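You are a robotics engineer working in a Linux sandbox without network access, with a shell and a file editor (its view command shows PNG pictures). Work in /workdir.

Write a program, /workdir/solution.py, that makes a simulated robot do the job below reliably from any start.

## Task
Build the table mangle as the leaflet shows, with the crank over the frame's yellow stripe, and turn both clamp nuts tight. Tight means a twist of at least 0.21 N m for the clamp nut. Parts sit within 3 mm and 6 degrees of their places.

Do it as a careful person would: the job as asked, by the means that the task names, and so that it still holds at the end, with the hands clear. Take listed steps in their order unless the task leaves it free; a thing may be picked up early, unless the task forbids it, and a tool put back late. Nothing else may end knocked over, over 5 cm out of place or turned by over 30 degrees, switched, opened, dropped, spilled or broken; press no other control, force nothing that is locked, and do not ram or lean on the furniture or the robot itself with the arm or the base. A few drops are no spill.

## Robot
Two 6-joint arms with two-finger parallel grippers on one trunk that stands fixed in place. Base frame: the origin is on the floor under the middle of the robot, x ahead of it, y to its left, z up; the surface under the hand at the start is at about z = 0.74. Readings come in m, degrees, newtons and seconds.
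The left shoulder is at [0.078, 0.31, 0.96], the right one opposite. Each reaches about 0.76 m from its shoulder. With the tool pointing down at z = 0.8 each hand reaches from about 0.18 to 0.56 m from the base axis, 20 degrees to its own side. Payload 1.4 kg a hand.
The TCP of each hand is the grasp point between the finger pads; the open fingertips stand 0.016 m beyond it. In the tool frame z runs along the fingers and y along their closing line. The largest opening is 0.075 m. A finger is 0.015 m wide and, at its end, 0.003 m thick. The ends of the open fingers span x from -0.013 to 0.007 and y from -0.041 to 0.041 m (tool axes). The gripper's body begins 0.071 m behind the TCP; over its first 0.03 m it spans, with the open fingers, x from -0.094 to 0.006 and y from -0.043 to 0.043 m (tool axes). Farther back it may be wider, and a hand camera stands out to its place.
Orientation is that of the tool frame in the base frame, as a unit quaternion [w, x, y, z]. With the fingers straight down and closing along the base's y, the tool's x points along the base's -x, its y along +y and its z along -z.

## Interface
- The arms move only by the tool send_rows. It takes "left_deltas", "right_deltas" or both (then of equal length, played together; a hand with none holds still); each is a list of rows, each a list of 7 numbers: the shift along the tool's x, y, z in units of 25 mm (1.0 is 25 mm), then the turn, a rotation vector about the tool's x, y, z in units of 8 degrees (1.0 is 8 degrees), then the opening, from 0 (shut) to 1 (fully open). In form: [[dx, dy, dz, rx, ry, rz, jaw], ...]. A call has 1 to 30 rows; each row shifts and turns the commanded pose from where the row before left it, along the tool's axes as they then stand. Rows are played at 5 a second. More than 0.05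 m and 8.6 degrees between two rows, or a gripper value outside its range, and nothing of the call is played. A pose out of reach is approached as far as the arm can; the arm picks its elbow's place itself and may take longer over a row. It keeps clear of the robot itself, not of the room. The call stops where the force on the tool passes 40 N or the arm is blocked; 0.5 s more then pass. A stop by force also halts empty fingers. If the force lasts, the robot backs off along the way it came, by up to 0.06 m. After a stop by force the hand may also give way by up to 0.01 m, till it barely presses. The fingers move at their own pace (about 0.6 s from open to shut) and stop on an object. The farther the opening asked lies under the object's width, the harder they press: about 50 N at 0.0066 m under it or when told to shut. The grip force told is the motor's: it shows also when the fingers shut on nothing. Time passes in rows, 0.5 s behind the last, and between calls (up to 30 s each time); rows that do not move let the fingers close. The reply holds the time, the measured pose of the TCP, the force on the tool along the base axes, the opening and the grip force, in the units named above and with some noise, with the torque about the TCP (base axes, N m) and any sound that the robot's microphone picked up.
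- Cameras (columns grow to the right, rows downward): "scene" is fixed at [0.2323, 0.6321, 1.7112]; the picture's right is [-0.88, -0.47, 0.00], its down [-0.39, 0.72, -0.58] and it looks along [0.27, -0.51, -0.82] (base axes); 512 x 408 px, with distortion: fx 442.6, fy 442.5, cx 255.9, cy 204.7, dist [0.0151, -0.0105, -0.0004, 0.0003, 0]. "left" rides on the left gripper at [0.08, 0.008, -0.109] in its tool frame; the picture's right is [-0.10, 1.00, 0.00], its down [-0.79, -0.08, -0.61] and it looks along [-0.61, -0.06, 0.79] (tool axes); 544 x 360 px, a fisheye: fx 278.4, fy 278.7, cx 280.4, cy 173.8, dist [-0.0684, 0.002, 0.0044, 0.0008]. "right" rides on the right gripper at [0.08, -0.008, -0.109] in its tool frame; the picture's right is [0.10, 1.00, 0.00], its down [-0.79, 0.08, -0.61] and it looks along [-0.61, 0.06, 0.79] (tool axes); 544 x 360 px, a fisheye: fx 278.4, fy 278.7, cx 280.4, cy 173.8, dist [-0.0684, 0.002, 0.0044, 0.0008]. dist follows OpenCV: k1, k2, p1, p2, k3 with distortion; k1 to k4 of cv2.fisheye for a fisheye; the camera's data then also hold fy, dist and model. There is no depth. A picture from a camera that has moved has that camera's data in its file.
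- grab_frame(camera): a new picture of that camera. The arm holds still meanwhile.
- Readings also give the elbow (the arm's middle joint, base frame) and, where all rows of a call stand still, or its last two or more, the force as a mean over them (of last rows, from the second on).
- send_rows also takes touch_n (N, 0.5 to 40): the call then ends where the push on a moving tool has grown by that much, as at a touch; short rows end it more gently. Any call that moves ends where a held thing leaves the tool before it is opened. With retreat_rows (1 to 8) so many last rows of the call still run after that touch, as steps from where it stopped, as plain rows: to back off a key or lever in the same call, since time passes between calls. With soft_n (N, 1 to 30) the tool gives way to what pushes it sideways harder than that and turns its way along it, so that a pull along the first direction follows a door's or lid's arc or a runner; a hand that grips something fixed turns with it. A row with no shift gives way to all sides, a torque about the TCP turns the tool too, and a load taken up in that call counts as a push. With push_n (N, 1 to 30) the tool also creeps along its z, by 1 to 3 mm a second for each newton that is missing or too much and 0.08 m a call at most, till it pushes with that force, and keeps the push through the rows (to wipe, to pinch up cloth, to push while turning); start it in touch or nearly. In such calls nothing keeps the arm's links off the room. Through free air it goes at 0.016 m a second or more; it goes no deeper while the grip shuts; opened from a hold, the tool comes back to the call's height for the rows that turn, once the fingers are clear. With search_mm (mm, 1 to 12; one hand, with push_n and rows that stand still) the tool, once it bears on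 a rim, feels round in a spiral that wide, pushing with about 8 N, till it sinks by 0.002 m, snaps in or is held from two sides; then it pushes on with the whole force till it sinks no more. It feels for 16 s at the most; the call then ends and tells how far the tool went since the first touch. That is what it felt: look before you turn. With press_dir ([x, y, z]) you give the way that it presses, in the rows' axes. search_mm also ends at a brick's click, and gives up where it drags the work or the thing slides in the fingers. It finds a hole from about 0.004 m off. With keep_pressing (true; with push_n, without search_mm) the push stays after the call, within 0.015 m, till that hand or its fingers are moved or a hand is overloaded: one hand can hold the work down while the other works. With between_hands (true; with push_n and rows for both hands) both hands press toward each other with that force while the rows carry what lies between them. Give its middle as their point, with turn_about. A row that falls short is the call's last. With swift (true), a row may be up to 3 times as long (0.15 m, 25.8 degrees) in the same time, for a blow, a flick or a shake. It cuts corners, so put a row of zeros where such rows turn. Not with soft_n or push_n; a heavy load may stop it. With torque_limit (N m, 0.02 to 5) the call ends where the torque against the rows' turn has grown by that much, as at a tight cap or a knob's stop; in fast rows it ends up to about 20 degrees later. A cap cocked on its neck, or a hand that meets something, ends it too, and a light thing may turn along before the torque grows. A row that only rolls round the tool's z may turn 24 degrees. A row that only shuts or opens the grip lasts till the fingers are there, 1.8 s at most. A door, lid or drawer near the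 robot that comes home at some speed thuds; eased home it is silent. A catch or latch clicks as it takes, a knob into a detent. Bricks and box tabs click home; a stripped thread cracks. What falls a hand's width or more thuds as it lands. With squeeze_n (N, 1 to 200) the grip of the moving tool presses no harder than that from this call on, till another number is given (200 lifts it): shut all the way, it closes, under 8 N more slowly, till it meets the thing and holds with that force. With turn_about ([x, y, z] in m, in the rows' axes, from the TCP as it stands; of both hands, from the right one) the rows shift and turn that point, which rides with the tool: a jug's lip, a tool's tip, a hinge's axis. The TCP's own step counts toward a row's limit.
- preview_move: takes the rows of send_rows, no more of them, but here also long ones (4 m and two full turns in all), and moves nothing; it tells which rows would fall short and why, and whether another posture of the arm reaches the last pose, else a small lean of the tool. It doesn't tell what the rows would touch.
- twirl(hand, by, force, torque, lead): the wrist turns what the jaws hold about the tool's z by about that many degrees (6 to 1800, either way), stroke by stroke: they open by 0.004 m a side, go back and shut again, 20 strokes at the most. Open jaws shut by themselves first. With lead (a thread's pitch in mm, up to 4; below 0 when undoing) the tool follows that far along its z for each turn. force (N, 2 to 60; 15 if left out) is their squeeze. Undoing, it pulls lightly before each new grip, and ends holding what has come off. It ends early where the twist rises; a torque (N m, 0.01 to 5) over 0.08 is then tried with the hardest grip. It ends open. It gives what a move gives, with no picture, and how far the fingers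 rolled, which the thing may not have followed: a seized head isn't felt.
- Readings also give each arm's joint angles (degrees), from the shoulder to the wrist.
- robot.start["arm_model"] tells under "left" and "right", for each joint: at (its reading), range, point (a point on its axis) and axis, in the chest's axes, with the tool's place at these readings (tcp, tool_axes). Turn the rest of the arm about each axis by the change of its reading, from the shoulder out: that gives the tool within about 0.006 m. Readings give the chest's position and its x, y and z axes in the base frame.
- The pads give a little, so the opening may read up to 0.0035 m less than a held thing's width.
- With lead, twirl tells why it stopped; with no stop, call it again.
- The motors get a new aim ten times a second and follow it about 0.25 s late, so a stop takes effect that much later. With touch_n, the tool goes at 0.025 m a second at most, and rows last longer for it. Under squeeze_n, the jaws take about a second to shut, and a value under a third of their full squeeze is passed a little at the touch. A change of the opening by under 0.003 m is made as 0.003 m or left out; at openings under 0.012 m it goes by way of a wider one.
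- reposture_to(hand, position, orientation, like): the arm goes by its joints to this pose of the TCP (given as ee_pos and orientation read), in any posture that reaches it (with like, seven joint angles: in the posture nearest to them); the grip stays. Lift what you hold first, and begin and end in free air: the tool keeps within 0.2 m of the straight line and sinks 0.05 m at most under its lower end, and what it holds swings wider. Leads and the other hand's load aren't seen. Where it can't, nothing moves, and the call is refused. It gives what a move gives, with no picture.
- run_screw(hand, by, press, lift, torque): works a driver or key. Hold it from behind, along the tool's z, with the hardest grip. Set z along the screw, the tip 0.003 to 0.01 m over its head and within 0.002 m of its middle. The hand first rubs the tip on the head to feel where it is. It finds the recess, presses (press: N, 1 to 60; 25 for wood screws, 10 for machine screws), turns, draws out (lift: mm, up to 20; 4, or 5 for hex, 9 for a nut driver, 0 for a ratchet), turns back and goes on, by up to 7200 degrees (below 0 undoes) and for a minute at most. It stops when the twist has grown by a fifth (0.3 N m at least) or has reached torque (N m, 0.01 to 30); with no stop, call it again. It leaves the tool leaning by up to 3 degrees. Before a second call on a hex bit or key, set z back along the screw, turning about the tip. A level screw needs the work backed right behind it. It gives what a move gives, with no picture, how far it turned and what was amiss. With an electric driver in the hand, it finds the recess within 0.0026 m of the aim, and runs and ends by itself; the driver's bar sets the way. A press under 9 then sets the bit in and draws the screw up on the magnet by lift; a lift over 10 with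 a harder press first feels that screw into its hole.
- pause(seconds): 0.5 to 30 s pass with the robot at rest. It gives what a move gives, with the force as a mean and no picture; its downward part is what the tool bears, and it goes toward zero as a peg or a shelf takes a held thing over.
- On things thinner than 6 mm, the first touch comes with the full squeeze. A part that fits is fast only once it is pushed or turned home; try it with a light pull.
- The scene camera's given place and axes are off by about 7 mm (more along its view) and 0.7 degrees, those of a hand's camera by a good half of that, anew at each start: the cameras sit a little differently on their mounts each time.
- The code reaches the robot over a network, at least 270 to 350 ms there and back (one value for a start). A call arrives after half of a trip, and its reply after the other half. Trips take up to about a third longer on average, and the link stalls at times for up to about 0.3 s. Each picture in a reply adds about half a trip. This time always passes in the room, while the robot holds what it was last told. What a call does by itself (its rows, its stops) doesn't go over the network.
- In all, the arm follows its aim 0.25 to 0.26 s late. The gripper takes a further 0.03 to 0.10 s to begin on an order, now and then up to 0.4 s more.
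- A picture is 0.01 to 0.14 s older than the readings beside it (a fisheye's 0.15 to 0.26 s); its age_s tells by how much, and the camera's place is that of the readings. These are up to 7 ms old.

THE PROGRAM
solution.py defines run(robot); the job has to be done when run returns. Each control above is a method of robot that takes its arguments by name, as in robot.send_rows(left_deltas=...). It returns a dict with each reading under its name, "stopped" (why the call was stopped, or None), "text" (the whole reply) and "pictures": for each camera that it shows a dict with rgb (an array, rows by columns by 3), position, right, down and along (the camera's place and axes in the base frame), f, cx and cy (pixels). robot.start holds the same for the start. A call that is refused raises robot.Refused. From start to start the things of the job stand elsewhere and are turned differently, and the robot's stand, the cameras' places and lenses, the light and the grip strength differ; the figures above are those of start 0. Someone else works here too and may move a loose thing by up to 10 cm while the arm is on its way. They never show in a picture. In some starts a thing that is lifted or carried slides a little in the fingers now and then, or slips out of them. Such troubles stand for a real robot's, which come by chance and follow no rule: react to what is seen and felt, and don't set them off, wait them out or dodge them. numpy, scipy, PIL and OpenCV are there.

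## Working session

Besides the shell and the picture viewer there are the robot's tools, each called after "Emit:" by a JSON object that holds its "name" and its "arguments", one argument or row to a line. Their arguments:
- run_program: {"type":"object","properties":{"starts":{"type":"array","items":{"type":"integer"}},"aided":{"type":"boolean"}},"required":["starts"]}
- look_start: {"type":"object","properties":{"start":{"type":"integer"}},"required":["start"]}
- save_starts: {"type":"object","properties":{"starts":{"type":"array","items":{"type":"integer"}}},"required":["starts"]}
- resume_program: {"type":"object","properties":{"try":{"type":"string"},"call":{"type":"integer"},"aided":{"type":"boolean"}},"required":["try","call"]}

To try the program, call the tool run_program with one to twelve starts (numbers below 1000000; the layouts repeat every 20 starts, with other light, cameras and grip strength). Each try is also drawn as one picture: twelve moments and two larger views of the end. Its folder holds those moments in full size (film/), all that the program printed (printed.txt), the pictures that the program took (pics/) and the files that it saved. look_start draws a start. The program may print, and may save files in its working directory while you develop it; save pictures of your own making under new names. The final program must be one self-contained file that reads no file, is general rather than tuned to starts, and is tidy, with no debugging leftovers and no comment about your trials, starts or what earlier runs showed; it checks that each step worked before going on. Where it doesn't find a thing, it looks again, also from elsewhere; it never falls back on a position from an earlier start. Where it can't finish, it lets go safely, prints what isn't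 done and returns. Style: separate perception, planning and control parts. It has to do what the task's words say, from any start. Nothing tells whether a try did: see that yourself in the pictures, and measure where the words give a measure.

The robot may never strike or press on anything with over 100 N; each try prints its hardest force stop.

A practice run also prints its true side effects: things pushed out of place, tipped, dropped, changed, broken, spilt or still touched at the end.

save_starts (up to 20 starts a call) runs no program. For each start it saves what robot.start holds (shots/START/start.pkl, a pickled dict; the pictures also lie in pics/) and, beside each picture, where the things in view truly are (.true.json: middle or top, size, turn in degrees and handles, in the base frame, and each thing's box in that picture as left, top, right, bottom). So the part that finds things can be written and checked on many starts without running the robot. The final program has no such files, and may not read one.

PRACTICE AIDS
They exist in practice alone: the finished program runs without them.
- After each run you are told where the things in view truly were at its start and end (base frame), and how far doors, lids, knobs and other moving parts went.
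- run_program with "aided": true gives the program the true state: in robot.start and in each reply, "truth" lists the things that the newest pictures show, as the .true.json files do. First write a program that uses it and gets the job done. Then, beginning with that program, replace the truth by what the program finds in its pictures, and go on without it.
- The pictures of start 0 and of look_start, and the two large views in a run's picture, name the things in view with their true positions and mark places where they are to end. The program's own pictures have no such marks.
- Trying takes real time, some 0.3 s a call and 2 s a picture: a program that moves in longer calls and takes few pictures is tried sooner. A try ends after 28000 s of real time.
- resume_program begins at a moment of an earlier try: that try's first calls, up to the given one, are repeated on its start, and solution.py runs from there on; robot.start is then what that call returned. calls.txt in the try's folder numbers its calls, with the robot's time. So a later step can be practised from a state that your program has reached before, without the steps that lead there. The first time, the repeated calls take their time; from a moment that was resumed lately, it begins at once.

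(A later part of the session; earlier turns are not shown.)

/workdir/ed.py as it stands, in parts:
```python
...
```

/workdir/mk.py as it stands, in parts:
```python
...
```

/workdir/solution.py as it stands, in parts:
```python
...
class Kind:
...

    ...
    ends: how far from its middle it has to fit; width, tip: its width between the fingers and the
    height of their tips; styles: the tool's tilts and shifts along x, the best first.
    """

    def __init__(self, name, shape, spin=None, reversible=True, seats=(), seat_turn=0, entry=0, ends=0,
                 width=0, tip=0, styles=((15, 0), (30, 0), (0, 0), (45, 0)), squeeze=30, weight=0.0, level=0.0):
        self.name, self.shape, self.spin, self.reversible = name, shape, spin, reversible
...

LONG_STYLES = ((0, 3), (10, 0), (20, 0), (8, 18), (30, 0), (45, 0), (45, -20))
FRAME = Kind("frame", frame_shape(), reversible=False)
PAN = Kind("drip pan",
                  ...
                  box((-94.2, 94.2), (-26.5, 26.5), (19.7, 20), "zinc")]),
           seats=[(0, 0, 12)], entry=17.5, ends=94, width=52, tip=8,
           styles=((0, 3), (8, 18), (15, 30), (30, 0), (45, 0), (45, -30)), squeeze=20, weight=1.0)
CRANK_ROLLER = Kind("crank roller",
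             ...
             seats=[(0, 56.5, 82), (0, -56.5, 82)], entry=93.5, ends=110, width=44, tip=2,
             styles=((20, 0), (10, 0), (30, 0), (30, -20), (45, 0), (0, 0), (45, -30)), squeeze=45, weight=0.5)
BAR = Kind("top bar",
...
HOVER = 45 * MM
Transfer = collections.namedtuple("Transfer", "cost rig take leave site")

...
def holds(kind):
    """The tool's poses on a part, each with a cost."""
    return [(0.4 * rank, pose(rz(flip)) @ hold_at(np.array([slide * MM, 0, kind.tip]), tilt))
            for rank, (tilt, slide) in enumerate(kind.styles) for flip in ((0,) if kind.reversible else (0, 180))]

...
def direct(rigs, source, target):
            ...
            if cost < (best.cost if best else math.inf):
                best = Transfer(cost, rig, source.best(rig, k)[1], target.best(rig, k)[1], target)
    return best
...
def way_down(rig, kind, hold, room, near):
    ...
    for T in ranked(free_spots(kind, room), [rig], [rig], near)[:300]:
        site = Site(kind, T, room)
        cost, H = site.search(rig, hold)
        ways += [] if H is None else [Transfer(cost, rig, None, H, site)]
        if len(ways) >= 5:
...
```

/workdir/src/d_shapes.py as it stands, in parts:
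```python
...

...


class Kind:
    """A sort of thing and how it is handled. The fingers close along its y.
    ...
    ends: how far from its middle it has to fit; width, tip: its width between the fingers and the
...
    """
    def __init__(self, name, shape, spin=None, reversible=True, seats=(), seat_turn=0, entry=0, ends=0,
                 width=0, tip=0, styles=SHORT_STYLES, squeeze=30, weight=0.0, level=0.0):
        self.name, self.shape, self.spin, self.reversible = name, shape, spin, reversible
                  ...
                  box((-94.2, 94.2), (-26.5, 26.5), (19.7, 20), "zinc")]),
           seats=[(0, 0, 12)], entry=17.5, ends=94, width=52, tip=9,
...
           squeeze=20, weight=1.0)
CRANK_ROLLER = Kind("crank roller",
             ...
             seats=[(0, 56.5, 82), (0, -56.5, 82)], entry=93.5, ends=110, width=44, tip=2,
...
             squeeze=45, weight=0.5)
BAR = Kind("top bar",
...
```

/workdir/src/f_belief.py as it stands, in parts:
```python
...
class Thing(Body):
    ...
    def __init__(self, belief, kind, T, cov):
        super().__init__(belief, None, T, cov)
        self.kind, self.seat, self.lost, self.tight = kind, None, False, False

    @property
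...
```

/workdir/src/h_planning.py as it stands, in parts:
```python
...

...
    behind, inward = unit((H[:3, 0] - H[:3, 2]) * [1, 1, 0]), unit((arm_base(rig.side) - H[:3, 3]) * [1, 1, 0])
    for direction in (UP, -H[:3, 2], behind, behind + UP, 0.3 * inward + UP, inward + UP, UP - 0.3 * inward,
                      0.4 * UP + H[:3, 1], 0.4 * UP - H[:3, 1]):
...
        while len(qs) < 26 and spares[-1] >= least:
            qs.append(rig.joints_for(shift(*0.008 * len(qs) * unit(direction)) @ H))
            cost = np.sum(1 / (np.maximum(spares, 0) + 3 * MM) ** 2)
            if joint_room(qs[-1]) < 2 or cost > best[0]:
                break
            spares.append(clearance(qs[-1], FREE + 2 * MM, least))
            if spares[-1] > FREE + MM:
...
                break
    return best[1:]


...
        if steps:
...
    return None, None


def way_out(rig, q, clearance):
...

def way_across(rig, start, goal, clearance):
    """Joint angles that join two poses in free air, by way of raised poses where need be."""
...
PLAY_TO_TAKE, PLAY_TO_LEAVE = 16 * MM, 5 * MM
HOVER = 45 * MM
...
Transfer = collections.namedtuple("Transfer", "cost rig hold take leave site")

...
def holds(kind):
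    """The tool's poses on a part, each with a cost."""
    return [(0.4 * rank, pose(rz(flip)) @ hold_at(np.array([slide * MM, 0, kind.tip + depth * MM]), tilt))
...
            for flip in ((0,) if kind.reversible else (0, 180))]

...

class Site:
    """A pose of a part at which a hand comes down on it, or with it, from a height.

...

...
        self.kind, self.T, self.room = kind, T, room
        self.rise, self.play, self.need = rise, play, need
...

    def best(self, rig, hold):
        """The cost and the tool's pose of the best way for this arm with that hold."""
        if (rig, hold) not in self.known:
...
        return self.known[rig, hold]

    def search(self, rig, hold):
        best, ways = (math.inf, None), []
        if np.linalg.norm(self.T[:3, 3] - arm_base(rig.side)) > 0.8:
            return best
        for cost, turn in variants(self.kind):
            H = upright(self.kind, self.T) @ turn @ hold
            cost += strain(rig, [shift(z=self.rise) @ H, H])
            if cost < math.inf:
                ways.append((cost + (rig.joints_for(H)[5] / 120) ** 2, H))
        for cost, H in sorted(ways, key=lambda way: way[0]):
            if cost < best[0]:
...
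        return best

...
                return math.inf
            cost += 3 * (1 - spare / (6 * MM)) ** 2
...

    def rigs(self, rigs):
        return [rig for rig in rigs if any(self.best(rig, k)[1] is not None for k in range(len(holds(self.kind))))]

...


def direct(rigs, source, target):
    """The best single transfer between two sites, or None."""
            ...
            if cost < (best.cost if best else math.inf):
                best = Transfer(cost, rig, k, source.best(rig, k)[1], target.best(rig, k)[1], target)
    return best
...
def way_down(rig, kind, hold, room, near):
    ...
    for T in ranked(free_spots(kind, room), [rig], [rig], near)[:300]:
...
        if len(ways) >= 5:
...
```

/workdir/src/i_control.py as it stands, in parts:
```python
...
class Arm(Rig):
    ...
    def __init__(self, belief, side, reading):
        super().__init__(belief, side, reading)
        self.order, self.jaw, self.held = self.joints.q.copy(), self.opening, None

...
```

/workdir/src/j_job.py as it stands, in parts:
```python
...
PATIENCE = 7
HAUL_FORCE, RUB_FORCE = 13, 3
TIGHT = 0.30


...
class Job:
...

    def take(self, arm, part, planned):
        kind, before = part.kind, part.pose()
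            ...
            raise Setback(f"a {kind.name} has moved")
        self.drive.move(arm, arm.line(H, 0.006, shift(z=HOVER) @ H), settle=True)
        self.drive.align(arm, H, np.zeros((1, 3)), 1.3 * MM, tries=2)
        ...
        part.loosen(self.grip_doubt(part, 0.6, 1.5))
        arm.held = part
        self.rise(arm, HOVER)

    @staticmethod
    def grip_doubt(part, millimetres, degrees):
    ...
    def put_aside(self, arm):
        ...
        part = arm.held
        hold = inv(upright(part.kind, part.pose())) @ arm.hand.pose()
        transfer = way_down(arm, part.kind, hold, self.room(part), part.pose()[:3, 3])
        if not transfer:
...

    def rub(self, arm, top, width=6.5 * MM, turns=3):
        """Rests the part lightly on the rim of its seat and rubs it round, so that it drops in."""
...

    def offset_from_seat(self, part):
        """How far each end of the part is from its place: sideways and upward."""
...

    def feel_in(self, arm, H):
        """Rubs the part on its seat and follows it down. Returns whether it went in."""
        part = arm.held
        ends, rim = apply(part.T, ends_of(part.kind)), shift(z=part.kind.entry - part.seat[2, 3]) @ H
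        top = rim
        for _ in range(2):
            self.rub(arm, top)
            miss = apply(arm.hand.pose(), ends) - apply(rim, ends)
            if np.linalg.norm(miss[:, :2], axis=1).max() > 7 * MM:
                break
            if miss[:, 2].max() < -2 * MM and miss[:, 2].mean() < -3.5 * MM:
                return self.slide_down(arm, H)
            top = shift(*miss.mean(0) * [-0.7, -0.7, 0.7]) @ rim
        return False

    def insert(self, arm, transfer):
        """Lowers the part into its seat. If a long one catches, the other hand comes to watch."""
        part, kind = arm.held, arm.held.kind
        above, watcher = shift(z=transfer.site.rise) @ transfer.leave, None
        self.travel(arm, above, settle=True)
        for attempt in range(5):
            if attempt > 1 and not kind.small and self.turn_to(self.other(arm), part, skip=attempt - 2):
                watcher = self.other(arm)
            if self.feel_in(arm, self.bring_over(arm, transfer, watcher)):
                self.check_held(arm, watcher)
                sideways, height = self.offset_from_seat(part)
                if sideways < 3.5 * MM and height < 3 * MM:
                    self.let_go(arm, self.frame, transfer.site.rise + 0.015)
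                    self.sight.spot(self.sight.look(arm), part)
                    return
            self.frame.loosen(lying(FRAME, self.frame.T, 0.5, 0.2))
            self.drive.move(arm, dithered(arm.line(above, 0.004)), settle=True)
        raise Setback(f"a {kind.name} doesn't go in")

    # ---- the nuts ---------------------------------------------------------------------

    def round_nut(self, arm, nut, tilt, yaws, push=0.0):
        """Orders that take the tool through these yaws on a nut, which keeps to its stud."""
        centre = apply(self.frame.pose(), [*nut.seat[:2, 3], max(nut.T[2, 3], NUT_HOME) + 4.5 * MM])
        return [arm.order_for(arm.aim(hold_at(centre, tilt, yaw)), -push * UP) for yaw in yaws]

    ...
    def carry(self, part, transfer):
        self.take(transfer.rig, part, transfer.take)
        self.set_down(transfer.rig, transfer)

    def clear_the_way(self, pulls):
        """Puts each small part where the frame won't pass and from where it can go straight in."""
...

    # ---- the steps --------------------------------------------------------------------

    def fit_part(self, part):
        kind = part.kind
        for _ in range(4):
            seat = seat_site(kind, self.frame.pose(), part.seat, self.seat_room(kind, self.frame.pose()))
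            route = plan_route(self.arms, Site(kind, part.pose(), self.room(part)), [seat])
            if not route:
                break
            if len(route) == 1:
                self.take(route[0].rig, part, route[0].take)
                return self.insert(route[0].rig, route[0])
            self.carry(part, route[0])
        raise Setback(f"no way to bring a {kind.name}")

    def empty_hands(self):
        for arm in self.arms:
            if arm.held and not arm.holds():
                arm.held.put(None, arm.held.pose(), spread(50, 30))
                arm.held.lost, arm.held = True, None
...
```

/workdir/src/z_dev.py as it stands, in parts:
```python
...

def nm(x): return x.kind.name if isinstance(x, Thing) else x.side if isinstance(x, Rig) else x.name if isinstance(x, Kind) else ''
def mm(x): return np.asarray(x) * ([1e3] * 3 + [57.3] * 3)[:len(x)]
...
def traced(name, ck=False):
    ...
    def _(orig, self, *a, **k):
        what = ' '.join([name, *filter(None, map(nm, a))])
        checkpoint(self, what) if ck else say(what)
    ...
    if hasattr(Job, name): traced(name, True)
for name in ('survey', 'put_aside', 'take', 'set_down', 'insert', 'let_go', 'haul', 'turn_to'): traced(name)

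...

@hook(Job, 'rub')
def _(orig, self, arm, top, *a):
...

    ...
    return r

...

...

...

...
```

```bash
cd /workdir; python - <<'E'
from ed import *
# ---------------- shapes
sub('d_shapes',
 ("height of their tips; styles: the tool's tilts and shifts along x, the best first.","height of their tips; styles: the tool's tilts and shifts along x and z, the best first."),
 ("styles=((15, 0), (30, 0), (0, 0), (45, 0)), squeeze=30","styles=SHORT_STYLES, squeeze=30"),
 ("class Kind:",'''SHORT_STYLES = ((15, 0, 0), (30, 0, 0), (0, 0, 0), (45, 0, 0))
LONG_STYLES = ((0, 3, 0), (10, 0, 0), (8, 18, 0), (20, 0, 0), (15, 32, 0), (30, 0, 0), (45, 0, 0), (45, -20, 0))


class Kind:'''),
 ("LONG_STYLES = ((0, 3), (10, 0), (20, 0), (8, 18), (30, 0), (45, 0), (45, -20))\n",""),
 ('''width=52, tip=8,
           styles=((0, 3), (8, 18), (15, 30), (30, 0), (45, 0), (45, -30)), squeeze=20, weight=1.0)''',
  '''width=52, tip=9,
           styles=((0, -15, 0), (6, -8, 0), (-8, -25, 0), (0, 3, 0), (15, 0, 0), (30, 0, 0), (45, 0, 0), (45, -30, 0)),
           squeeze=20, weight=1.0)'''),
 ("styles=((20, 0), (10, 0), (30, 0), (30, -20), (45, 0), (0, 0), (45, -30)), squeeze=45, weight=0.5)",
  '''styles=[(tilt, slide, depth) for depth in (-4, 0)
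                     for tilt, slide in ((20, 0), (10, 0), (30, 0), (30, -20), (45, 0), (0, 0), (45, -30))],
             squeeze=45, weight=0.5)'''))
# ---------------- planning
between('h_planning','def way_out(','def way_across(','''def straight_out(rig, q, clearance, least):
    """The roomiest straight line from q into free air: its joint angles and their clearances."""
    H, best = rig.tool_at(q), (math.inf, None, None)
    behind, inward = unit((H[:3, 0] - H[:3, 2]) * [1, 1, 0]), unit((arm_base(rig.side) - H[:3, 3]) * [1, 1, 0])
    for direction in (UP, -H[:3, 2], behind, behind + UP, 0.3 * inward + UP, inward + UP, UP - 0.3 * inward,
                      0.4 * UP + H[:3, 1], 0.4 * UP - H[:3, 1]):
        qs, spares = [q], [clearance(q, FREE + 2 * MM, -1)]
        while len(qs) < 26 and spares[-1] >= least:
            qs.append(rig.joints_for(shift(*0.008 * len(qs) * unit(direction)) @ H))
            cost = np.sum(1 / (np.maximum(spares, 0) + 3 * MM) ** 2)
            if joint_room(qs[-1]) < 2 or cost > best[0]:
                break
            spares.append(clearance(qs[-1], FREE + 2 * MM, least))
            if spares[-1] > FREE + MM:
                best = (cost, qs, spares)
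                break
    return best[1:]


def winding_out(rig, q, clearance, least):
    """The same for a way that takes each step toward more room."""
    random, qs, spares = np.random.default_rng(0), [q], [clearance(q, FREE + 2 * MM, -1)]
    for _ in range(40):
        H, steps = rig.tool_at(qs[-1]), []
        for direction in unit(random.normal(size=(16, 3)) + 0.7 * UP):
            step = rig.joints_for(shift(*0.006 * direction) @ H @ pose(rot(0.015 * random.normal(size=3))))
            spare = clearance(step, FREE + 2 * MM, least) if joint_room(step) > 2 else -1
            if spare >= least:
                steps.append((spare + MM * direction[2] + 0.1 * MM * min(joint_room(step), 15), step, spare))
        if steps:
            _, step, spare = max(steps, key=lambda way: way[0])
            qs.append(step)
            spares.append(spare)
            if spare > FREE + MM:
                return qs, spares
    return None, None


def way_out(rig, q, clearance):
    """Joint angles that lead from q into free air, and the least clearance on the way."""
    at_first = clearance(q, FREE + 2 * MM, -1)
    if at_first > FREE + MM:
        return [q], FREE
    for search in (straight_out, winding_out):
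        qs, spares = search(rig, q, clearance, min(at_first - MM, 4 * MM))
        if qs:
            return qs, min(spares)
    return None, None


''')
sub('h_planning',
 ('"cost rig take leave site")','"cost rig hold take leave site")'),
 ('''pose(rz(flip)) @ hold_at(np.array([slide * MM, 0, kind.tip]), tilt))
            for rank, (tilt, slide) in enumerate(kind.styles)''','''pose(rz(flip)) @ hold_at(np.array([slide * MM, 0, kind.tip + depth * MM]), tilt))
            for rank, (tilt, slide, depth) in enumerate(kind.styles)
           '''),
 ("Transfer(cost, rig, source.best(rig, k)[1]","Transfer(cost, rig, k, source.best(rig, k)[1]"),
 ('''        site = Site(kind, T, room)
        cost, H = site.search(rig, hold)
        ways += [] if H is None else [Transfer(cost, rig, None, H, site)]''','''        site = Site(kind, T, room, play=PLAY_TO_LEAVE, need=-2 * MM)
        cost, H = site.best(rig, hold)
        ways += [] if H is None else [Transfer(cost, rig, hold, None, H, site)]'''))
between('h_planning','class Site:','    def rigs(self','''class Site:
    """A pose of a part at which a hand comes down on it, or with it, from a height.

    need: the clearance of the fingers; failures: how often each arm and hold has gone wrong here."""

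    def __init__(self, kind, T, room, rise=HOVER, play=PLAY_TO_TAKE, need=3 * MM, failures=()):
        self.kind, self.T, self.room = kind, T, room
        self.rise, self.play, self.need = rise, play, need
        self.failures, self.known = failures, {}

    def best(self, rig, hold):
        """The cost and the tool's pose of the best way for this arm with that hold."""
        if (rig, hold) not in self.known:
            cost, H = self.search(rig, holds(self.kind)[hold][1])
            self.known[rig, hold] = cost + 2 * self.failures.count((rig, hold)), H
        return self.known[rig, hold]

    def search(self, rig, hold):
        best, ways = (math.inf, None), []
        if np.linalg.norm(self.T[:3, 3] - arm_base(rig.side)) > 0.8:
            return best
        for cost, turn in variants(self.kind):
            H = upright(self.kind, self.T) @ turn @ hold
            cost += strain(rig, [shift(z=self.rise) @ H, H])
            if cost < math.inf:
                ways.append((cost + (rig.joints_for(H)[5] / 120) ** 2, H))
        for cost, H in sorted(ways, key=lambda way: way[0]):
            if cost < best[0]:
                best = min(best, (cost + self.tightness(rig, H), H), key=lambda way: way[0])
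        return best

    def tightness(self, rig, H):
        """A cost that grows as the hand, its camera or the forearm come near something."""
        hands, cameras = zip(*(hand_bodies(rig.side, shift(z=height) @ H, self.kind.width + self.play)
                               for height in np.linspace(0, self.rise, int(self.rise / 0.025) + 2)))
        forearm, cost = [(FOREARM_SHAPE, links(rig.side, rig.joints_for(H))[2])], 0
        for movers, need in ((hands, self.need), (cameras, 4 * MM), (forearm, 8 * MM)):
            spare = self.room.clearance(movers, need + 6 * MM, need) - need
            if spare < 0:
                return math.inf
            cost += 3 * (1 - spare / (6 * MM)) ** 2
        return cost

''')
between('h_planning','def seat_site(','def direct(','''def seat_site(kind, frame, seat, room, failures=()):
    """The pan goes in near edge first, which keeps the camera beside the posts."""
    T, rise = frame @ seat, kind.entry - seat[2, 3] + 8 * MM
    if kind is PAN:
        near = -np.sign(frame[0, 1])
        T = T @ shift(y=near * PAN_EDGE) @ pose(rx(-near * PAN_LEAN)) @ shift(y=-near * PAN_EDGE)
    need = {BOARD: -8 * MM, PAN: 0.0}.get(kind, -1.5 * MM)
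    return Site(kind, T, room, rise, PLAY_TO_LEAVE, need, failures)


''')
sub('h_planning',("HOVER = 45 * MM\n","HOVER = 45 * MM\nPAN_EDGE, PAN_LEAN = 24.3 * MM, 27\n"))
E
cat p2.py p2all.sh; cat > t12.py <<'E'
exec(open('rp.py').read())
F=pose(rz(-90),(.42,0,.74))
for lean in (20,24,27,30):
  PAN_LEAN=lean; S=seat_site(PAN,F,PAN.seats[0],None); out=[]
  for k,(c,H) in enumerate(holds(PAN)[:5]):
    T=S.T@H
    if T[1,0]<0: T=S.T@pose(rz(180))@H
    cl=[min(separation(s,shift(y=d)@T,FRAME.shape,F,.03) for d in (-.006,.006))*1e3 for s in hand_shape('left',57)]
    q=inverse('left',T); out.append(f'{PAN.styles[k][:2]} {cl[0]:.1f} {cl[1]:.1f} {joint_room(q):.0f}')
  print(lean,*out,sep=' | ')
E
python t12.py
```

```text
from off import *
import sys
class R: pass
class Off(Job):
    def __init__(s,st):
        r=R(); r.start=pickle.load(open(f'shots/{st}/start.pkl','rb')); super().__init__(r); s.log=[]
        for k,T in (from_truth(t) for t in truth(st)):
            if k: t=s.sight.add(k,T,np.zeros((6,6))); s.sight.frame=t if k is FRAME else s.sight.frame
        s.sight.ground=fake_ground(s.frame.T)
        def move(arm,qs,settle=False): arm.joints.q=qs[-1]; arm.opening=arm.jaw; s.rows+=len(qs)
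        s.drive.move=move; s.rows=0
    def take(s,arm,part,H):
        s.withdraw(s.other(arm)); arm.jaw=part.kind.width+PLAY_TO_TAKE; s.travel(arm,shift(z=HOVER)@H); part.put(arm.hand,inv(H)@part.pose(),0); arm.held=part; arm.jaw=arm.opening=part.kind.width
        s.log.append(arm.side[0]+':'+part.kind.name.split()[-1 if 'roller' not in part.kind.name else 0][:4]+f'{np.degrees(np.arccos(min(1,-H[2,2]))):.0f}')
    def set_down(s,arm,t):
        s.travel(arm,shift(z=HOVER)@t.leave); p=arm.held; p.put(None,t.leave@p.T,0); arm.held=None; s.log[-1]+='>T'
    def insert(s,arm,t):
        s.travel(arm,shift(z=t.site.rise)@t.leave); p=arm.held; p.put(None,t.leave@p.T,0); arm.held=None; s.log[-1]+=f'({t.cost:.0f})'
    def pull(s,p):
        for arm in s.arms: s.withdraw(arm)
        for arm,G in p.grips.items(): arm.jaw=WING_PLAY; s.travel(arm,shift(z=HOVER)@s.frame.pose()@G)
        s.frame.T=p.poses[-1]
        for arm,G in p.grips.items(): arm.joints.q=arm.aim(shift(z=HOVER)@s.frame.pose()@G)
        s.log.append(f'PULL{len(p.grips)}{s.frame.T[:2,3]}{heading(s.frame.T):.0f}')
for st in (map(int,sys.argv[1:]) if __name__=="__main__" else ()):
    j=Off(st); t0=time.time()
    try: j.build(); res='ok'
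    except Setback as e: res='FAIL '+str(e)
    print(st,res,f'{time.time()-t0:.0f}s',j.rows,' '.join(j.log),flush=True)
(timeout 560 python p2.py 0 1 2 3 4 5 6 7 8 9 2>&1 | tail -n 12 | cut -c1-600) > v/o1.txt & (timeout 560 python p2.py 10 11 12 13 14 15 16 17 18 19 2>&1 | tail -n 12 | cut -c1-600) > v/o2.txt; wait; cat v/o1.txt v/o2.txt
20 | (0, -15) 2.5 10.7 66 | (6, -8) 2.6 6.8 70 | (-8, -25) 1.5 12.2 57 | (0, 3) 1.2 12.2 63 | (15, 0) 2.3 1.0 65
24 | (0, -15) 2.5 10.7 66 | (6, -8) 2.6 6.8 70 | (-8, -25) 1.5 12.2 57 | (0, 3) 1.2 12.2 63 | (15, 0) 2.3 1.0 65
27 | (0, -15) 2.5 10.7 66 | (6, -8) 2.6 6.8 70 | (-8, -25) 1.5 12.2 57 | (0, 3) 1.2 12.2 63 | (15, 0) 2.3 1.0 65
30 | (0, -15) 2.5 10.7 66 | (6, -8) 2.6 6.8 70 | (-8, -25) 1.5 12.2 57 | (0, 3) 1.2 12.2 63 | (15, 0) 2.3 1.0 65
```

```bash
cd /workdir; sed -i 's/  PAN_LEAN=lean; S=/  import lib; lib.PAN_LEAN=lean; S=/' t12.py; echo "print(q, T[:3,2], (T@shift(.08,.008,-.109))[:3,3]-F[:3,3])" >> t12.py; python t12.py
```

```text
20 | (0, -15) 2.7 -3.7 57 | (6, -8) 2.8 -5.3 64 | (-8, -25) 1.2 0.2 48 | (0, 3) 1.0 1.5 54 | (15, 0) 2.7 -7.0 70
24 | (0, -15) 2.2 5.4 62 | (6, -8) 2.2 1.8 69 | (-8, -25) 1.5 7.7 53 | (0, 3) 2.2 7.9 60 | (15, 0) 2.2 -3.4 68
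27 | (0, -15) 2.5 10.7 66 | (6, -8) 2.6 6.8 70 | (-8, -25) 1.5 12.2 57 | (0, 3) 1.2 12.2 63 | (15, 0) 2.3 1.0 65
30 | (0, -15) 2.6 14.7 65 | (6, -8) 2.4 11.0 69 | (-8, -25) 1.9 17.0 60 | (0, 3) 0.9 17.0 64 | (15, 0) 2.1 5.1 62
[-48.9  35.6 112.6   0.4  11.2 -48.3] [ 0.5 -0.3 -0.8] [-0.1  0.1  0.1]
```

```bash
cd /workdir; python - <<'E'
from ed import *
sub('d_shapes',("((0, -15, 0), (6, -8, 0), (-8, -25, 0), (0, 3, 0), (15, 0, 0),","((0, -15, 0), (6, -8, 0), (-8, -11, 0), (15, 0, 0),"))
sub('h_planning',("{BOARD: -8 * MM, PAN: 0.0}","{BOARD: -8 * MM, PAN: -3 * MM}"))
sub('f_belief',("self.kind, self.seat, self.lost, self.tight = kind, None, False, False","self.kind, self.seat, self.lost, self.tight = kind, None, False, False\n        self.failures = []"))
sub('i_control',("self.order, self.jaw, self.held = self.joints.q.copy(), self.opening, None","self.order, self.jaw = self.joints.q.copy(), self.opening\n        self.held = self.hold = None"))
between('j_job','    def take(self','        self.drive.move(arm, arm.line(H, 0.006, shift(z=HOVER)','''    def look_around(self, arm, thing, wider):
        """Looks for a thing from other places than the present one. Returns whether it is there."""
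        return any(self.turn_to(arm, thing, skip) and self.sight.spot(self.sight.look(arm), thing, wider)
                   for skip in (0, 5))

    def take(self, part, transfer):
        kind, before, arm, planned = part.kind, part.pose(), transfer.rig, transfer.take
        hold = inv(upright(kind, before)) @ planned
        self.withdraw(self.other(arm))
        arm.jaw, arm.hold = kind.width + PLAY_TO_TAKE, transfer.hold
        self.travel(arm, shift(z=HOVER) @ planned, settle=True)
        if not self.sight.spot(self.sight.look(arm), part, lying(kind, before, 6, 6)):
            part.lost = not self.look_around(arm, part, lying(kind, before, 8, 8))
            if part.lost:
                raise Setback(f"a {kind.name} isn't where it was")
            self.travel(arm, shift(z=HOVER) @ planned, settle=True)
        H = upright(kind, part.pose()) @ hold
        if np.any(np.greater(gap(H, planned), (0.008, 10))):
            raise Setback(f"a {kind.name} has moved")
''')
sub('j_job',('''        arm.held = part
        self.rise(arm, HOVER)
''','''        arm.held = part
        self.rise(arm, HOVER)
        self.check_held(arm)
'''),
('''        hold = inv(upright(part.kind, part.pose())) @ arm.hand.pose()
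        transfer = way_down(arm, part.kind, hold, self.room(part), part.pose()[:3, 3])''','''        transfer = way_down(arm, part.kind, arm.hold, self.room(part), part.pose()[:3, 3])'''),
("self.take(transfer.rig, part, transfer.take)","self.take(part, transfer)"),
("HAUL_FORCE, RUB_FORCE = 13, 3\n","HAUL_FORCE, RUB_FORCE = 13, 3\nRUB_RADII = np.array([1.5, 4.5, 6, 7.5, 9, 10.5, 12]) * MM\n"))
between('j_job','    def rub(self','    def offset_from_seat','''    def rest_on(self, arm, top):
        """Sets the part down lightly on what it meets at about the tool's pose `top`."""
        touch, press = arm.order_for(arm.aim(shift(z=-1.5 * MM) @ top)), arm.order_for(arm.aim(top), -RUB_FORCE * UP)
        self.drive.bear(arm, [*np.linspace(arm.order, touch, 4)[1:], *dithered(np.linspace(touch, press, 5)[1:]),
                              *fading(press, 3, 2.0)])

    def rub(self, arm, top, radii, settle=False):
        """Rubs the part round on what it rests on. Friction keeps it well inside the ordered radii."""
        middle, push, spiral = (top @ arm.held.T)[:3, 3], -RUB_FORCE * UP, []
        for radius, angle in zip(np.linspace(*radii, 12), np.arange(12) * 30 + radii[0] / MM * 240):
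            sway = pose(rz(radius / 0.0065 * math.sin(math.radians(1.6 * angle))), radius * rz(angle)[0] + middle)
            spiral.append(arm.order_for(arm.aim(sway @ shift(*-middle) @ top), push))
        self.drive.bear(arm, dithered(spiral) + (fading(arm.order_for(arm.aim(top), push), 6, 2.0) if settle else []))

    def slide_down(self, arm, H):
        """Lowers a part that has entered its seat to H, in stages. Returns False where it catches."""
        height = arm.hand.pose()[2, 3] - H[2, 3]
        for stage in np.linspace(height, 3 * MM, int((height + 0.02) / 0.03) + 1)[1:]:
            qs = arm.line(shift(z=stage) @ H, 0.003, shift(z=arm.hand.pose()[2, 3] - H[2, 3]) @ H)
            self.drive.bear(arm, dithered([arm.order_for(q) for q in qs]) + fading(arm.order_for(qs[-1]), 6, 2.0))
            if arm.hand.pose()[2, 3] - H[2, 3] > stage + 6 * MM:
                return False
        self.rest_on(arm, H)
        self.rub(arm, H, (4 * MM, 3 * MM), settle=True)
        return True

''')
between('j_job','    def feel_in(self','    def insert(self','''    def feel_in(self, arm, H):
        """Rubs the part on the rim of its seat and follows it down. Returns whether it went in."""
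        part = arm.held
        ends, rim = apply(part.T, ends_of(part.kind)), shift(z=part.kind.entry - part.seat[2, 3]) @ H
        self.rest_on(arm, rim)
        for radii in (*zip(RUB_RADII, RUB_RADII[1:]), (RUB_RADII[-1], 3 * MM), None):
            miss = apply(arm.hand.pose(), ends) - apply(rim, ends)
            if np.linalg.norm(miss[:, :2], axis=1).max() > 9 * MM:
                break
            if miss[:, 2].max() < -2.5 * MM and miss[:, 2].mean() < -3.5 * MM:
                return self.slide_down(arm, shift(*miss.mean(0) * [0.6, 0.6, 0]) @ H)
            if radii:
                self.rub(arm, rim, radii)
        return False

    def lean_on(self, arm, H, force):
        """Pushes sideways from H, bearing down a little. Returns where the held part comes to rest."""
        order = arm.order_for(arm.aim(H), force - RUB_FORCE * UP)
        self.drive.bear(arm, dithered(np.linspace(arm.order, order, 7)[1:]) + fading(order, 6, 2.0))
        return arm.held.pose()[:3, 3]

    def lay_in(self, arm, transfer):
        """Sets the pan's near edge into the recess, centres it there by feel and lets it tip in."""
        pan, F = arm.held, self.frame.pose()
        along, inward = F[:3, 0], F[:3, 1] * np.sign(F[0, 1])
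        self.travel(arm, shift(z=transfer.site.rise) @ transfer.leave, settle=True)
        self.check_held(arm)
        H = shift(*7 * MM * inward) @ seated(PAN, transfer.leave @ pan.T, transfer.site.T) @ inv(pan.T)
        self.drive.align(arm, shift(z=9 * MM) @ H, apply(pan.T, ends_of(PAN)), 2.5 * MM, tries=2)
        self.rest_on(arm, H)
        stops = [self.lean_on(arm, shift(*way * 6 * MM * along) @ H, way * 5 * along) @ along for way in (1, -1, 1)]
        middle = np.mean(stops[1:]) - (H @ pan.T)[:3, 3] @ along
        if not 2 * MM < stops[2] - stops[1] < 13 * MM:
            raise Setback("the drip pan doesn't go in")
        H = shift(*middle * along) @ H
        self.drive.move(arm, arm.line(shift(z=2.5 * MM) @ H, 0.003), settle=True)
        self.lean_on(arm, shift(*-7 * MM * inward) @ H, -3 * inward)
        self.drive.relax(arm)
        arm.held = None
        self.drive.set_jaws({arm: FULL_OPENING})
        pan.put(self.frame, pan.seat, lying(PAN, pan.seat, 1.5, 1))
        self.rise(arm, 0.04)
        self.sight.spot(self.sight.look(arm), pan)

''')
between('j_job','    def fit_part(self','    def empty_hands','''    def fit_part(self, part):
        kind = part.kind
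        for _ in range(4):
            F = self.frame.pose()
            seat = seat_site(kind, F, part.seat, self.seat_room(kind, F), part.failures)
            route = plan_route(self.arms, Site(kind, part.pose(), self.room(part), failures=part.failures), [seat])
            if not route:
                break
            part.failures.append((route[0].rig, route[0].hold))
            if len(route) == 1:
                self.take(part, route[0])
                return (self.lay_in if kind is PAN else self.insert)(route[0].rig, route[0])
            self.carry(part, route[0])
            part.failures.pop()
        raise Setback(f"no way to bring a {kind.name}")

''')
sub('j_job',("for attempt in range(5):\n            if attempt > 1 and not kind.small and self.turn_to(self.other(arm), part, skip=attempt - 2):","for attempt in range(4):\n            if attempt and not kind.small and self.turn_to(self.other(arm), part, skip=attempt - 1):"))
between('z_dev',"@hook(Job, 'rub')","@hook(Job, 'slide_down')",'''RUBS=[]
@hook(Job, 'rub')
def _(orig, self, arm, top, radii, settle=False):
    orig(self, arm, top, radii, settle); p = apply(arm.held.T, ends_of(arm.held.kind))
    m = (apply(arm.hand.pose(), p) - apply(top, p)) * 1e3
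    say('  home' if settle else '  rub', *(m[:1] if arm.held.kind.small else m))

@hook(Job, 'rest_on')
def _(orig, self, arm, top):
    orig(self, arm, top); p = apply(arm.held.T, ends_of(arm.held.kind)); m = (apply(arm.hand.pose(), p) - apply(top, p)) * 1e3
    say('  rest', *(m[:1] if arm.held.kind.small else m))

def true_in_frame(kind):
    f = [t for t in TAP.truth or [] if KINDS.get(t['name']) is FRAME]
    return f and [(mm(apply(inv(from_truth(f[0])[1]), t['centre'])), round(wrap(t['yaw'] - f[0]['yaw'], 180)), t['tilt']) for t in TAP.truth if KINDS.get(t['name']) is kind and np.linalg.norm(np.subtract(t['centre'], f[0]['centre'])) < .17]

@hook(Job, 'lean_on')
def _(orig, self, arm, H, force):
    r = orig(self, arm, H, force); say('  lean', mm(apply(inv(self.frame.pose()), apply(arm.held.pose(), [0, 0, .01]))), true_in_frame(PAN)); return r

@hook(Job, 'fit_part')
def _(orig, self, part):
    orig(self, part); say('DONE', part.kind.name, *(true_in_frame(part.kind) or []))

''')
sub('z_dev',("'insert', 'let_go'","'insert', 'lay_in', 'look_around', 'let_go'"),("' '.join([name, *filter(None, map(nm, a))])","' '.join([name, *filter(None, map(nm, a))])"),
 ("x.name if isinstance(x, Kind) else ''","x.name if isinstance(x, Kind) else f'{x.rig.side} {holds(x.site.kind).__len__() and x.site.kind.styles[x.hold // (1 if x.site.kind.reversible else 2)]} cost {x.cost:.1f}' if isinstance(x, Transfer) else ''"))
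E
python - <<'E'
s=open('/workdir/p2.py').read()
s=s.replace("def take(s,arm,part,H):\n","def take(s,part,t):\n        arm,H=t.rig,t.take; arm.hold=t.hold\n").replace("p.put(None,t.leave@p.T,0); arm.held=None; s.log[-1]+=f'({t.cost:.0f})'","p.put(s.frame,seated(p.kind,inv(s.frame.T)@t.leave@p.T,p.seat),0); arm.held=None; s.log[-1]+=f'({t.cost:.0f})'\n    lay_in=insert\n    def tighten(s,nut): nut.tight=True")
s=s.replace("try: j.build(); res='ok'\n    except Setback as e: res='FAIL '+str(e)","try:\n        while j.next_step(): pass\n        res='ok'\n    except Setback as e: res='FAIL '+str(e)")
open('/workdir/p2.py','w').write(s)
E
export OMP_NUM_THREADS=1 OPENBLAS_NUM_THREADS=1; bash p2all.sh
```

```text
0 ok 9s 829 l:bloc15>T l:nut15>T l:spri15>T r:spri15>T PULL2[0.42 0.03]-90 l:pan30>T l:pan0(1) l:cran0(3) l:pres10(2) l:bloc30(3) l:bloc15(1) l:spri15(1) r:spri15(1) r:boar20(2) r:boar30(3) r:bar45(3) r:nut30(2) l:nut15(1)
1 ok 10s 1005 r:spri15>T l:bloc30>T l:nut15>T r:nut30>T l:bloc15>T l:spri15>T PULL2[0.45 0.03]-90 l:pan45>T l:pan0(2) l:cran8(5) l:pres10(2) l:bloc15(1) l:bloc45(3) r:spri15(1) l:spri15(1) r:boar20(2) r:boar30(5) r:bar45(3) l:nut30(1) r:nut30(1)
2 ok 10s 976 l:bloc15>T l:spri15>T r:spri15>T l:bloc15>T r:nut15>T PULL2[ 0.42 -0.  ]-90 l:pan6(5) l:cran20>T l:cran0(3) l:pres30(3) l:bloc15(1) r:bloc45(4) l:spri15(1) r:spri15(1) r:boar20(3) r:boar20(2) r:bar45(3) r:nut30(1) r:nut30(1)
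3 ok 9s 974 l:bloc15>T l:bloc15>T l:spri15>T l:nut15>T r:nut15>T r:spri45>T PULL2[0.42 0.01]-90 l:pan30>T l:pan0(1) l:cran0(4) l:pres46(6) r:bloc45(2) l:bloc15(1) l:spri15(1) r:spri15(1) r:boar20(2) r:boar30(3) r:bar45(3) l:nut15(1) r:nut30(1)
4 ok 7s 785 r:bloc15>T l:bloc30>T PULL2[ 0.42 -0.  ]-90 l:pan0(1) l:cran0(3) l:pres10(2) l:bloc15(2) l:bloc45(2) l:spri30(1) r:spri15(1) r:boar20(2) r:boar20(3) r:bar45(3) l:nut30(1) r:nut15(2)
5 ok 9s 779 r:bloc15>T r:spri15>T PULL2[ 0.42 -0.  ]-90 l:pan0(1) l:cran0(3) l:pres10(2) l:bloc45(3) r:bloc15(1) l:spri15(1) r:spri15(1) r:boar20(3) r:boar20(2) r:bar45(3) r:nut30(2) r:nut15(2)
6 ok 9s 866 l:bloc15>T r:spri15>T r:bloc15>T r:nut15>T PULL2[0.42 0.06]-90 l:pan30>T l:pan0(1) l:cran0(3) l:pres10(2) l:bloc15(1) r:bloc30(1) l:spri30(1) r:spri15(1) r:boar20(2) r:boar30(4) r:bar45(3) l:nut30(1) l:nut30(2)
7 ok 8s 888 l:bloc0>T r:spri15>T r:bloc15>T l:nut15>T l:spri15>T PULL2[ 0.42 -0.02]-90 l:pan0(1) l:cran0(3) l:pres10(2) l:bloc15(1) r:bloc15(1) r:spri15(1) l:spri15(1) r:boar20(2) r:boar20(2) r:bar45(3) r:nut15(2) l:nut30(1)
8 FAIL no place for a bearing block 0s 0 
9 ok 10s 747 l:nut15>T l:bloc30>T PULL2[ 0.42 -0.05]-90 l:pan0(2) l:cran0(4) l:pres10(3) r:bloc15(2) l:bloc30(1) l:spri30(1) r:spri15(1) r:boar20(2) r:boar20(2) r:bar30(3) r:nut15(1) r:nut45(2)
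10 ok 8s 859 l:bloc15>T r:nut15>T r:bloc15>T l:nut15>T PULL2[0.42 0.01]-90 l:pan0(2) l:cran0(3) l:pres10(2) l:bloc15(1) r:bloc15(1) r:spri15(1) l:spri45(2) r:boar20(2) r:boar30(3) r:bar45(3) r:nut30(1) l:nut15(1)
11 ok 8s 945 l:bloc15>T r:spri15>T l:spri15>T r:nut15>T PULL2[ 0.42 -0.  ]-90 l:pan0(1) l:cran0(3) l:pres10(2) r:bloc15(1) l:bloc15(1) r:spri15(1) l:spri15(1) r:boar20(2) r:boar20(1) r:bar45(3) l:nut45(2) r:nut30(1)
12 ok 10s 882 r:bloc0>T l:spri15>T r:nut15>T r:bloc15>T PULL2[ 0.42 -0.05]-90 l:pan0(1) l:cran0(3) l:pres10(3) r:bloc15(1) l:bloc15(5) l:spri30(1) r:spri15(1) r:boar20(2) r:boar20(2) r:bar30(3) r:nut30(1) r:nut30(1)
13 ok 9s 942 r:bloc15>T l:nut15>T r:nut15>T r:spri15>T r:spri15>T PULL2[0.42 0.03]-90 l:pan6(8) l:cran0(3) l:pres10(2) r:bloc15(1) l:bloc30(1) r:spri15(1) l:spri45(2) r:boar30(4) r:boar20(2) r:bar45(3) l:nut15(1) r:nut30(1)
14 FAIL no way to bring a clamp nut 9s 767 l:spri15>T r:bloc15>T r:spri15>T l:nut15>T PULL2[ 0.42 -0.02]-90 l:pan0(1) l:cran0(3) l:pres10(2) l:bloc15(3) r:bloc15(2) l:spri15(1) r:spri15(1) r:boar20(2) r:boar20(2) r:bar30(3)
15 ok 12s 1042 l:spri15>T l:bloc15>T r:nut15>T l:nut15>T r:bloc15>T PULL1[0.5  0.09]-163 PULL1[0.4  0.12]-118 PULL1[0.37 0.12]-106 l:pan6(3) l:cran0(2) l:pres0(2) l:bloc15(1) r:bloc30(2) l:spri15(1) l:spri30(1) r:boar20(3) r:boar20(3) r:bar45(3) l:nut30(1) l:nut15(1)
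16 ok 9s 882 r:bloc15>T l:spri15>T l:bloc15>T l:nut15>T r:spri15>T PULL2[ 0.42 -0.  ]-90 l:pan15>T l:pan0(1) l:cran0(4) l:pres10(2) r:bloc15(1) l:bloc15(1) l:spri15(1) r:spri15(1) r:boar20(2) r:boar20(3) r:bar45(3) l:nut15(1) r:nut30(1)
17 ok 9s 925 l:nut15>T l:spri15>T r:nut15>T r:bloc15>T l:bloc15>T PULL2[ 0.43 -0.  ]-90 l:pan30>T l:pan0(1) l:cran10>T l:cran0(4) l:pres10(3) r:bloc15(1) l:bloc15(1) r:spri15(1) l:spri15(1) r:boar30(3) r:boar20(2) r:bar45(3) l:nut15(1) r:nut30(1)
18 ok 9s 850 r:nut15>T l:nut15>T l:bloc15>T l:spri45>T l:bloc30>T PULL2[ 0.43 -0.  ]-90 l:pan30>T l:pan0(1) l:cran20>T l:cran0(3) l:pres30(3) l:bloc45(3) l:bloc15(1) l:spri15(1) r:spri30(1) r:boar20(2) r:boar30(3) r:bar45(3) r:nut30(1) l:nut15(1)
19 FAIL no place for a rubber spring 3s 231 l:bloc15>T r:nut15>T r:bloc15>T l:nut15>T r:spri15>T
```

```bash
cd /workdir; cat plot.py | head -30; cat > p3.py <<'E'
from p2 import *
for st in (8,14,19):
    j=Off(st)
    try:
        while j.next_step(): pass
    except Setback as e: print(st,e,'frame',j.frame.T[:2,3]*1e3,heading(j.frame.T))
    for p in j.parts(BLOCK,SPRING,NUT):
        if p.parent is None:
            S=Site(p.kind,p.pose(),j.room(p)); c=[[S.best(a,k)[0] for k in range(4)] for a in j.arms]
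            if not S.rigs(j.arms):
                print('  ',p.kind.name,p.pose()[:2,3]*1e3,round(heading(p.pose())),'in frame',apply(inv(j.frame.T),p.pose()[:3,3])*1e3)
                print('     near:',[(t.kind.name,round(separation(p.kind.shape,p.pose(),*t.body,.06)*1e3)) for t in j.sight.things if t is not p and separation(p.kind.shape,p.pose(),*t.body,.06)<.06])
                for a in j.arms:
                  for k,(c,h) in enumerate(holds(p.kind)):
                    o=[]
                    for c,turn in variants(p.kind):
                        H=p.pose()@turn@h
                        if strain(a,[H,shift(z=HOVER)@H])<math.inf:
                            b=hand_bodies(a.side,H,p.kind.width+PLAY_TO_TAKE); o.append([round(S.room.clearance([m],.02)*1e3) for m in (*b,(FOREARM_SHAPE,links(a.side,a.joints_for(H))[2]))])
                    if o: print('     ',a.side,p.kind.styles[k],max(o,key=min))
E
python p3.py
```

```text
import numpy as np,cv2
COL=[(220,30,30),(30,140,30),(30,60,220),(200,140,0),(160,0,200),(0,160,180),(0,0,0)]
def plot(series,w=520,h=300,title='',dots=True,line=True):
    im=np.full((h,w,3),255,np.uint8)
    S=[(np.arange(len(s)),np.array(s)) if np.ndim(s)==1 else (np.array(s[0]),np.array(s[1])) for s in series]
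    X=np.concatenate([s[0] for s in S]);Y=np.concatenate([s[1] for s in S])
    x0,x1,y0,y1=X.min(),X.max()+1e-9,Y.min(),Y.max()+1e-9
    f=lambda x,y:(int(45+(x-x0)/(x1-x0)*(w-55)),int(h-22-(y-y0)/(y1-y0)*(h-42)))
    def ticks(a,b):
        st=10**np.floor(np.log10((b-a)/3)); st*=1 if (b-a)/st<8 else 2 if (b-a)/st<16 else 5
        return np.arange(np.ceil(a/st)*st,b,st)
    for y in ticks(y0,y1): cv2.line(im,f(x0,y),f(x1,y),(220,220,220)); cv2.putText(im,f'{round(y,6):g}',(2,f(x0,y)[1]+4),0,.38,(0,0,0))
    for x in ticks(x0,x1): cv2.line(im,f(x,y0),f(x,y1),(220,220,220)); cv2.putText(im,f'{round(x,6):g}',(f(x,y0)[0]-8,h-6),0,.38,(0,0,0))
    for k,(x,y) in enumerate(S):
        P=np.array([f(a,b) for a,b in zip(x,y)])
        if line: cv2.polylines(im,[P],False,COL[k%7],1,cv2.LINE_AA)
        if dots:
            for p in P: cv2.circle(im,tuple(p.tolist()),2,COL[k%7],-1)
    cv2.putText(im,title,(50,13),0,.45,(0,0,0)); return im
8 no place for a bearing block frame [483.   2.] 115.0
   bearing block [244. 152.] -162 in frame [236.95 153.21  -0.5 ]
     near: [('bearing block', 53), ('crank roller', 58)]
      left (15, 0, 0) [13, -22, 20]
      left (30, 0, 0) [11, -52, 20]
      left (0, 0, 0) [13, 3, 20]
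      left (45, 0, 0) [-10, -83, 20]
      right (15, 0, 0) [13, -22, 20]
      right (30, 0, 0) [11, -50, 20]
      right (0, 0, 0) [13, 3, 20]
      right (45, 0, 0) [-10, -78, 20]
14 no way to bring a clamp nut frame [425. -15.] -90.0
   clamp nut [311. -75.] -30 in frame [  60.   -114.     -0.55]
     near: [('frame', 26)]
      left (15, 0, 0) [-6, 20, 20]
      left (30, 0, 0) [-1, -3, 20]
      left (0, 0, 0) [5, 3, 20]
      left (45, 0, 0) [7, 3, 20]
      right (15, 0, 0) [-6, 20, 20]
      right (30, 0, 0) [0, -3, 20]
      right (0, 0, 0) [-3, 0, 20]
      right (45, 0, 0) [7, 3, 20]
19 no place for a rubber spring frame [567. -79.] -92.0
   rubber spring [ 682. -175.] -116 in frame [ 91.93 118.28  -0.55]
     near: [('frame', 34)]
      right (45, 0, 0) [-9, 12, -11]
```

```bash
cd /workdir; python - <<'E'
from ed import *
sub('d_shapes',("(0, 0, 0), (45, 0, 0))\nLONG","(0, 0, 0), (45, 0, 0), (-15, 0, 0))\nLONG"))
sub('h_planning',("need: the clearance of the fingers; failures","needs: the clearances of fingers and camera; failures"),
 ("need=3 * MM, failures=()):","needs=(3 * MM, 1.5 * MM), failures=()):"),("self.rise, self.play, self.need = rise, play, need","self.rise, self.play, self.needs = rise, play, needs"),
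 ("((hands, self.need), (cameras, 4 * MM), (forearm, 8 * MM))","zip((hands, cameras, forearm), (*self.needs, 8 * MM))"),
 ("PLAY_TO_LEAVE, need, failures)","PLAY_TO_LEAVE, (need, 4 * MM), failures)"),("need=-2 * MM)","needs=(-2 * MM, 0.0))"))
between('j_job','    def clear_the_way','    # ---- the steps','''    def clear_the_way(self, pulls, parts):
        """Puts small parts where the frame won't pass and from where they can go straight in.

        Returns a part that is in the way and can't be moved, if there is one."""
        F = pulls[-1].poses[-1] if pulls else self.frame.pose()
        swept = [(FRAME.shape, T) for pull in pulls for T in pull.poses] + [(CRANK_ROOM, F)]
        spare = Ground.distances(~Ground.footprint(swept))
        self.share_out_seats(F)
        for part in sorted(parts, key=lambda part: part.pose()[0, 3]):
            kind, built = part.kind, self.seat_room(part.kind, F)
            later = self.room(part).plus(built.obstacles + [(CRANK_ROOM, F)])
            seat = seat_site(kind, F, part.seat, built)
            straight = direct(self.arms, Site(kind, part.pose(), later), seat)
            in_the_way = Ground.lookup(spare, part.pose()[:2, 3]) < kind.shape.radius + 0.01
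            if in_the_way or not straight or straight.cost > 8:
                source = Site(kind, part.pose(), self.room(part), failures=part.failures)
                route = plan_route(self.arms, source, [seat], later, swept)
                if in_the_way and not route:
                    return part
                for transfer in route[:-1] if route else ():
                    self.carry(part, transfer)
        return None

    def place_frame(self):
        movable = self.parts(BLOCK, SPRING, NUT)
        for _ in range(8):
            pulls = plan_pulls(self.arms, self.frame.pose(), self.room(self.frame, *movable))
            stuck = self.clear_the_way(pulls, movable)
            if stuck:
                movable.remove(stuck)
            elif pulls:
                self.pull(pulls[0])
            else:
                return

''')
sub('j_job',('''            part.failures.append((route[0].rig, route[0].hold))
            if len(route) == 1:
                self.take(part, route[0])
                return (self.lay_in if kind is PAN else self.insert)(route[0].rig, route[0])
            self.carry(part, route[0])
            part.failures.pop()
''','''            if len(route) == 1:
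                self.take(part, route[0])
                return (self.lay_in if kind is PAN else self.insert)(route[0].rig, route[0])
            self.carry(part, route[0])
'''),('''        self.set_down(transfer.rig, transfer)
''','''        self.set_down(transfer.rig, transfer)
        part.failures.pop()
'''),('''        hold = inv(upright(kind, before)) @ planned
''','''        hold = inv(upright(kind, before)) @ planned
        part.failures.append((arm, arm_hold))
'''.replace('arm_hold','transfer.hold')))
s=open('p2.py').read().replace("arm.hold=t.hold\n","arm.hold=t.hold; part.failures.append(0)\n"); open('p2.py','w').write(s)
E
sed -i 's/failures/tried/g; s/how often each arm and hold has gone wrong here/the arms and holds that have gone wrong before/' src/h_planning.py src/j_job.py src/f_belief.py p2.py; export OMP_NUM_THREADS=1 OPENBLAS_NUM_THREADS=1; python p2.py 8 14 19 2 13 | cut -c1-330; python mk.py "truth=1,do='print(job.build())'"
```

```text
8 ok 11s 1032 l:bloc15>T r:spri15>T PULL2[ 0.42 -0.  ]90 r:bloc15>T l:pan6(3) l:cran0>T l:cran0(3) l:pres10(2) r:bloc15(1) l:bloc15(1) r:spri15(2) l:spri15(1) r:boar20(2) r:boar10(2) r:bar45(3) l:nut45(2) l:nut45(5)
14 ok 10s 906 l:spri15>T r:bloc15>T r:spri15>T l:nut15>T PULL2[ 0.42 -0.02]-90 l:pan0(1) l:cran0(3) l:pres10(2) l:bloc15(3) r:bloc15(2) l:spri15(1) r:spri15(1) r:boar20(2) r:boar20(2) r:bar30(3) l:nut45(4) l:nut15(1)
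19 ok 10s 896 l:bloc15>T r:nut15>T r:bloc15>T l:nut15>T r:spri15>T PULL2[ 0.42 -0.03]-90 l:pan0(1) l:cran0(4) l:pres10(3) l:bloc15(1) r:bloc15(1) r:spri15(1) r:spri45(2) r:boar20(2) r:boar20(3) r:bar45(3) r:nut30(1) l:nut15(1)
2 ok 10s 976 l:bloc15>T l:spri15>T r:spri15>T l:bloc15>T r:nut15>T PULL2[ 0.42 -0.  ]-90 l:pan6(5) l:cran20>T l:cran0(3) l:pres30(3) r:bloc45(2) l:bloc15(1) l:spri15(1) r:spri15(1) r:boar20(3) r:boar20(2) r:bar45(3) r:nut30(1) r:nut30(1)
13 ok 10s 942 r:bloc15>T l:nut15>T r:nut15>T r:spri15>T r:spri15>T PULL2[0.42 0.03]-90 l:pan6(8) l:cran0(3) l:pres10(2) r:bloc15(1) l:bloc30(1) r:spri15(1) l:spri45(2) r:boar30(4) r:boar20(2) r:bar45(3) l:nut15(1) r:nut30(1)
```

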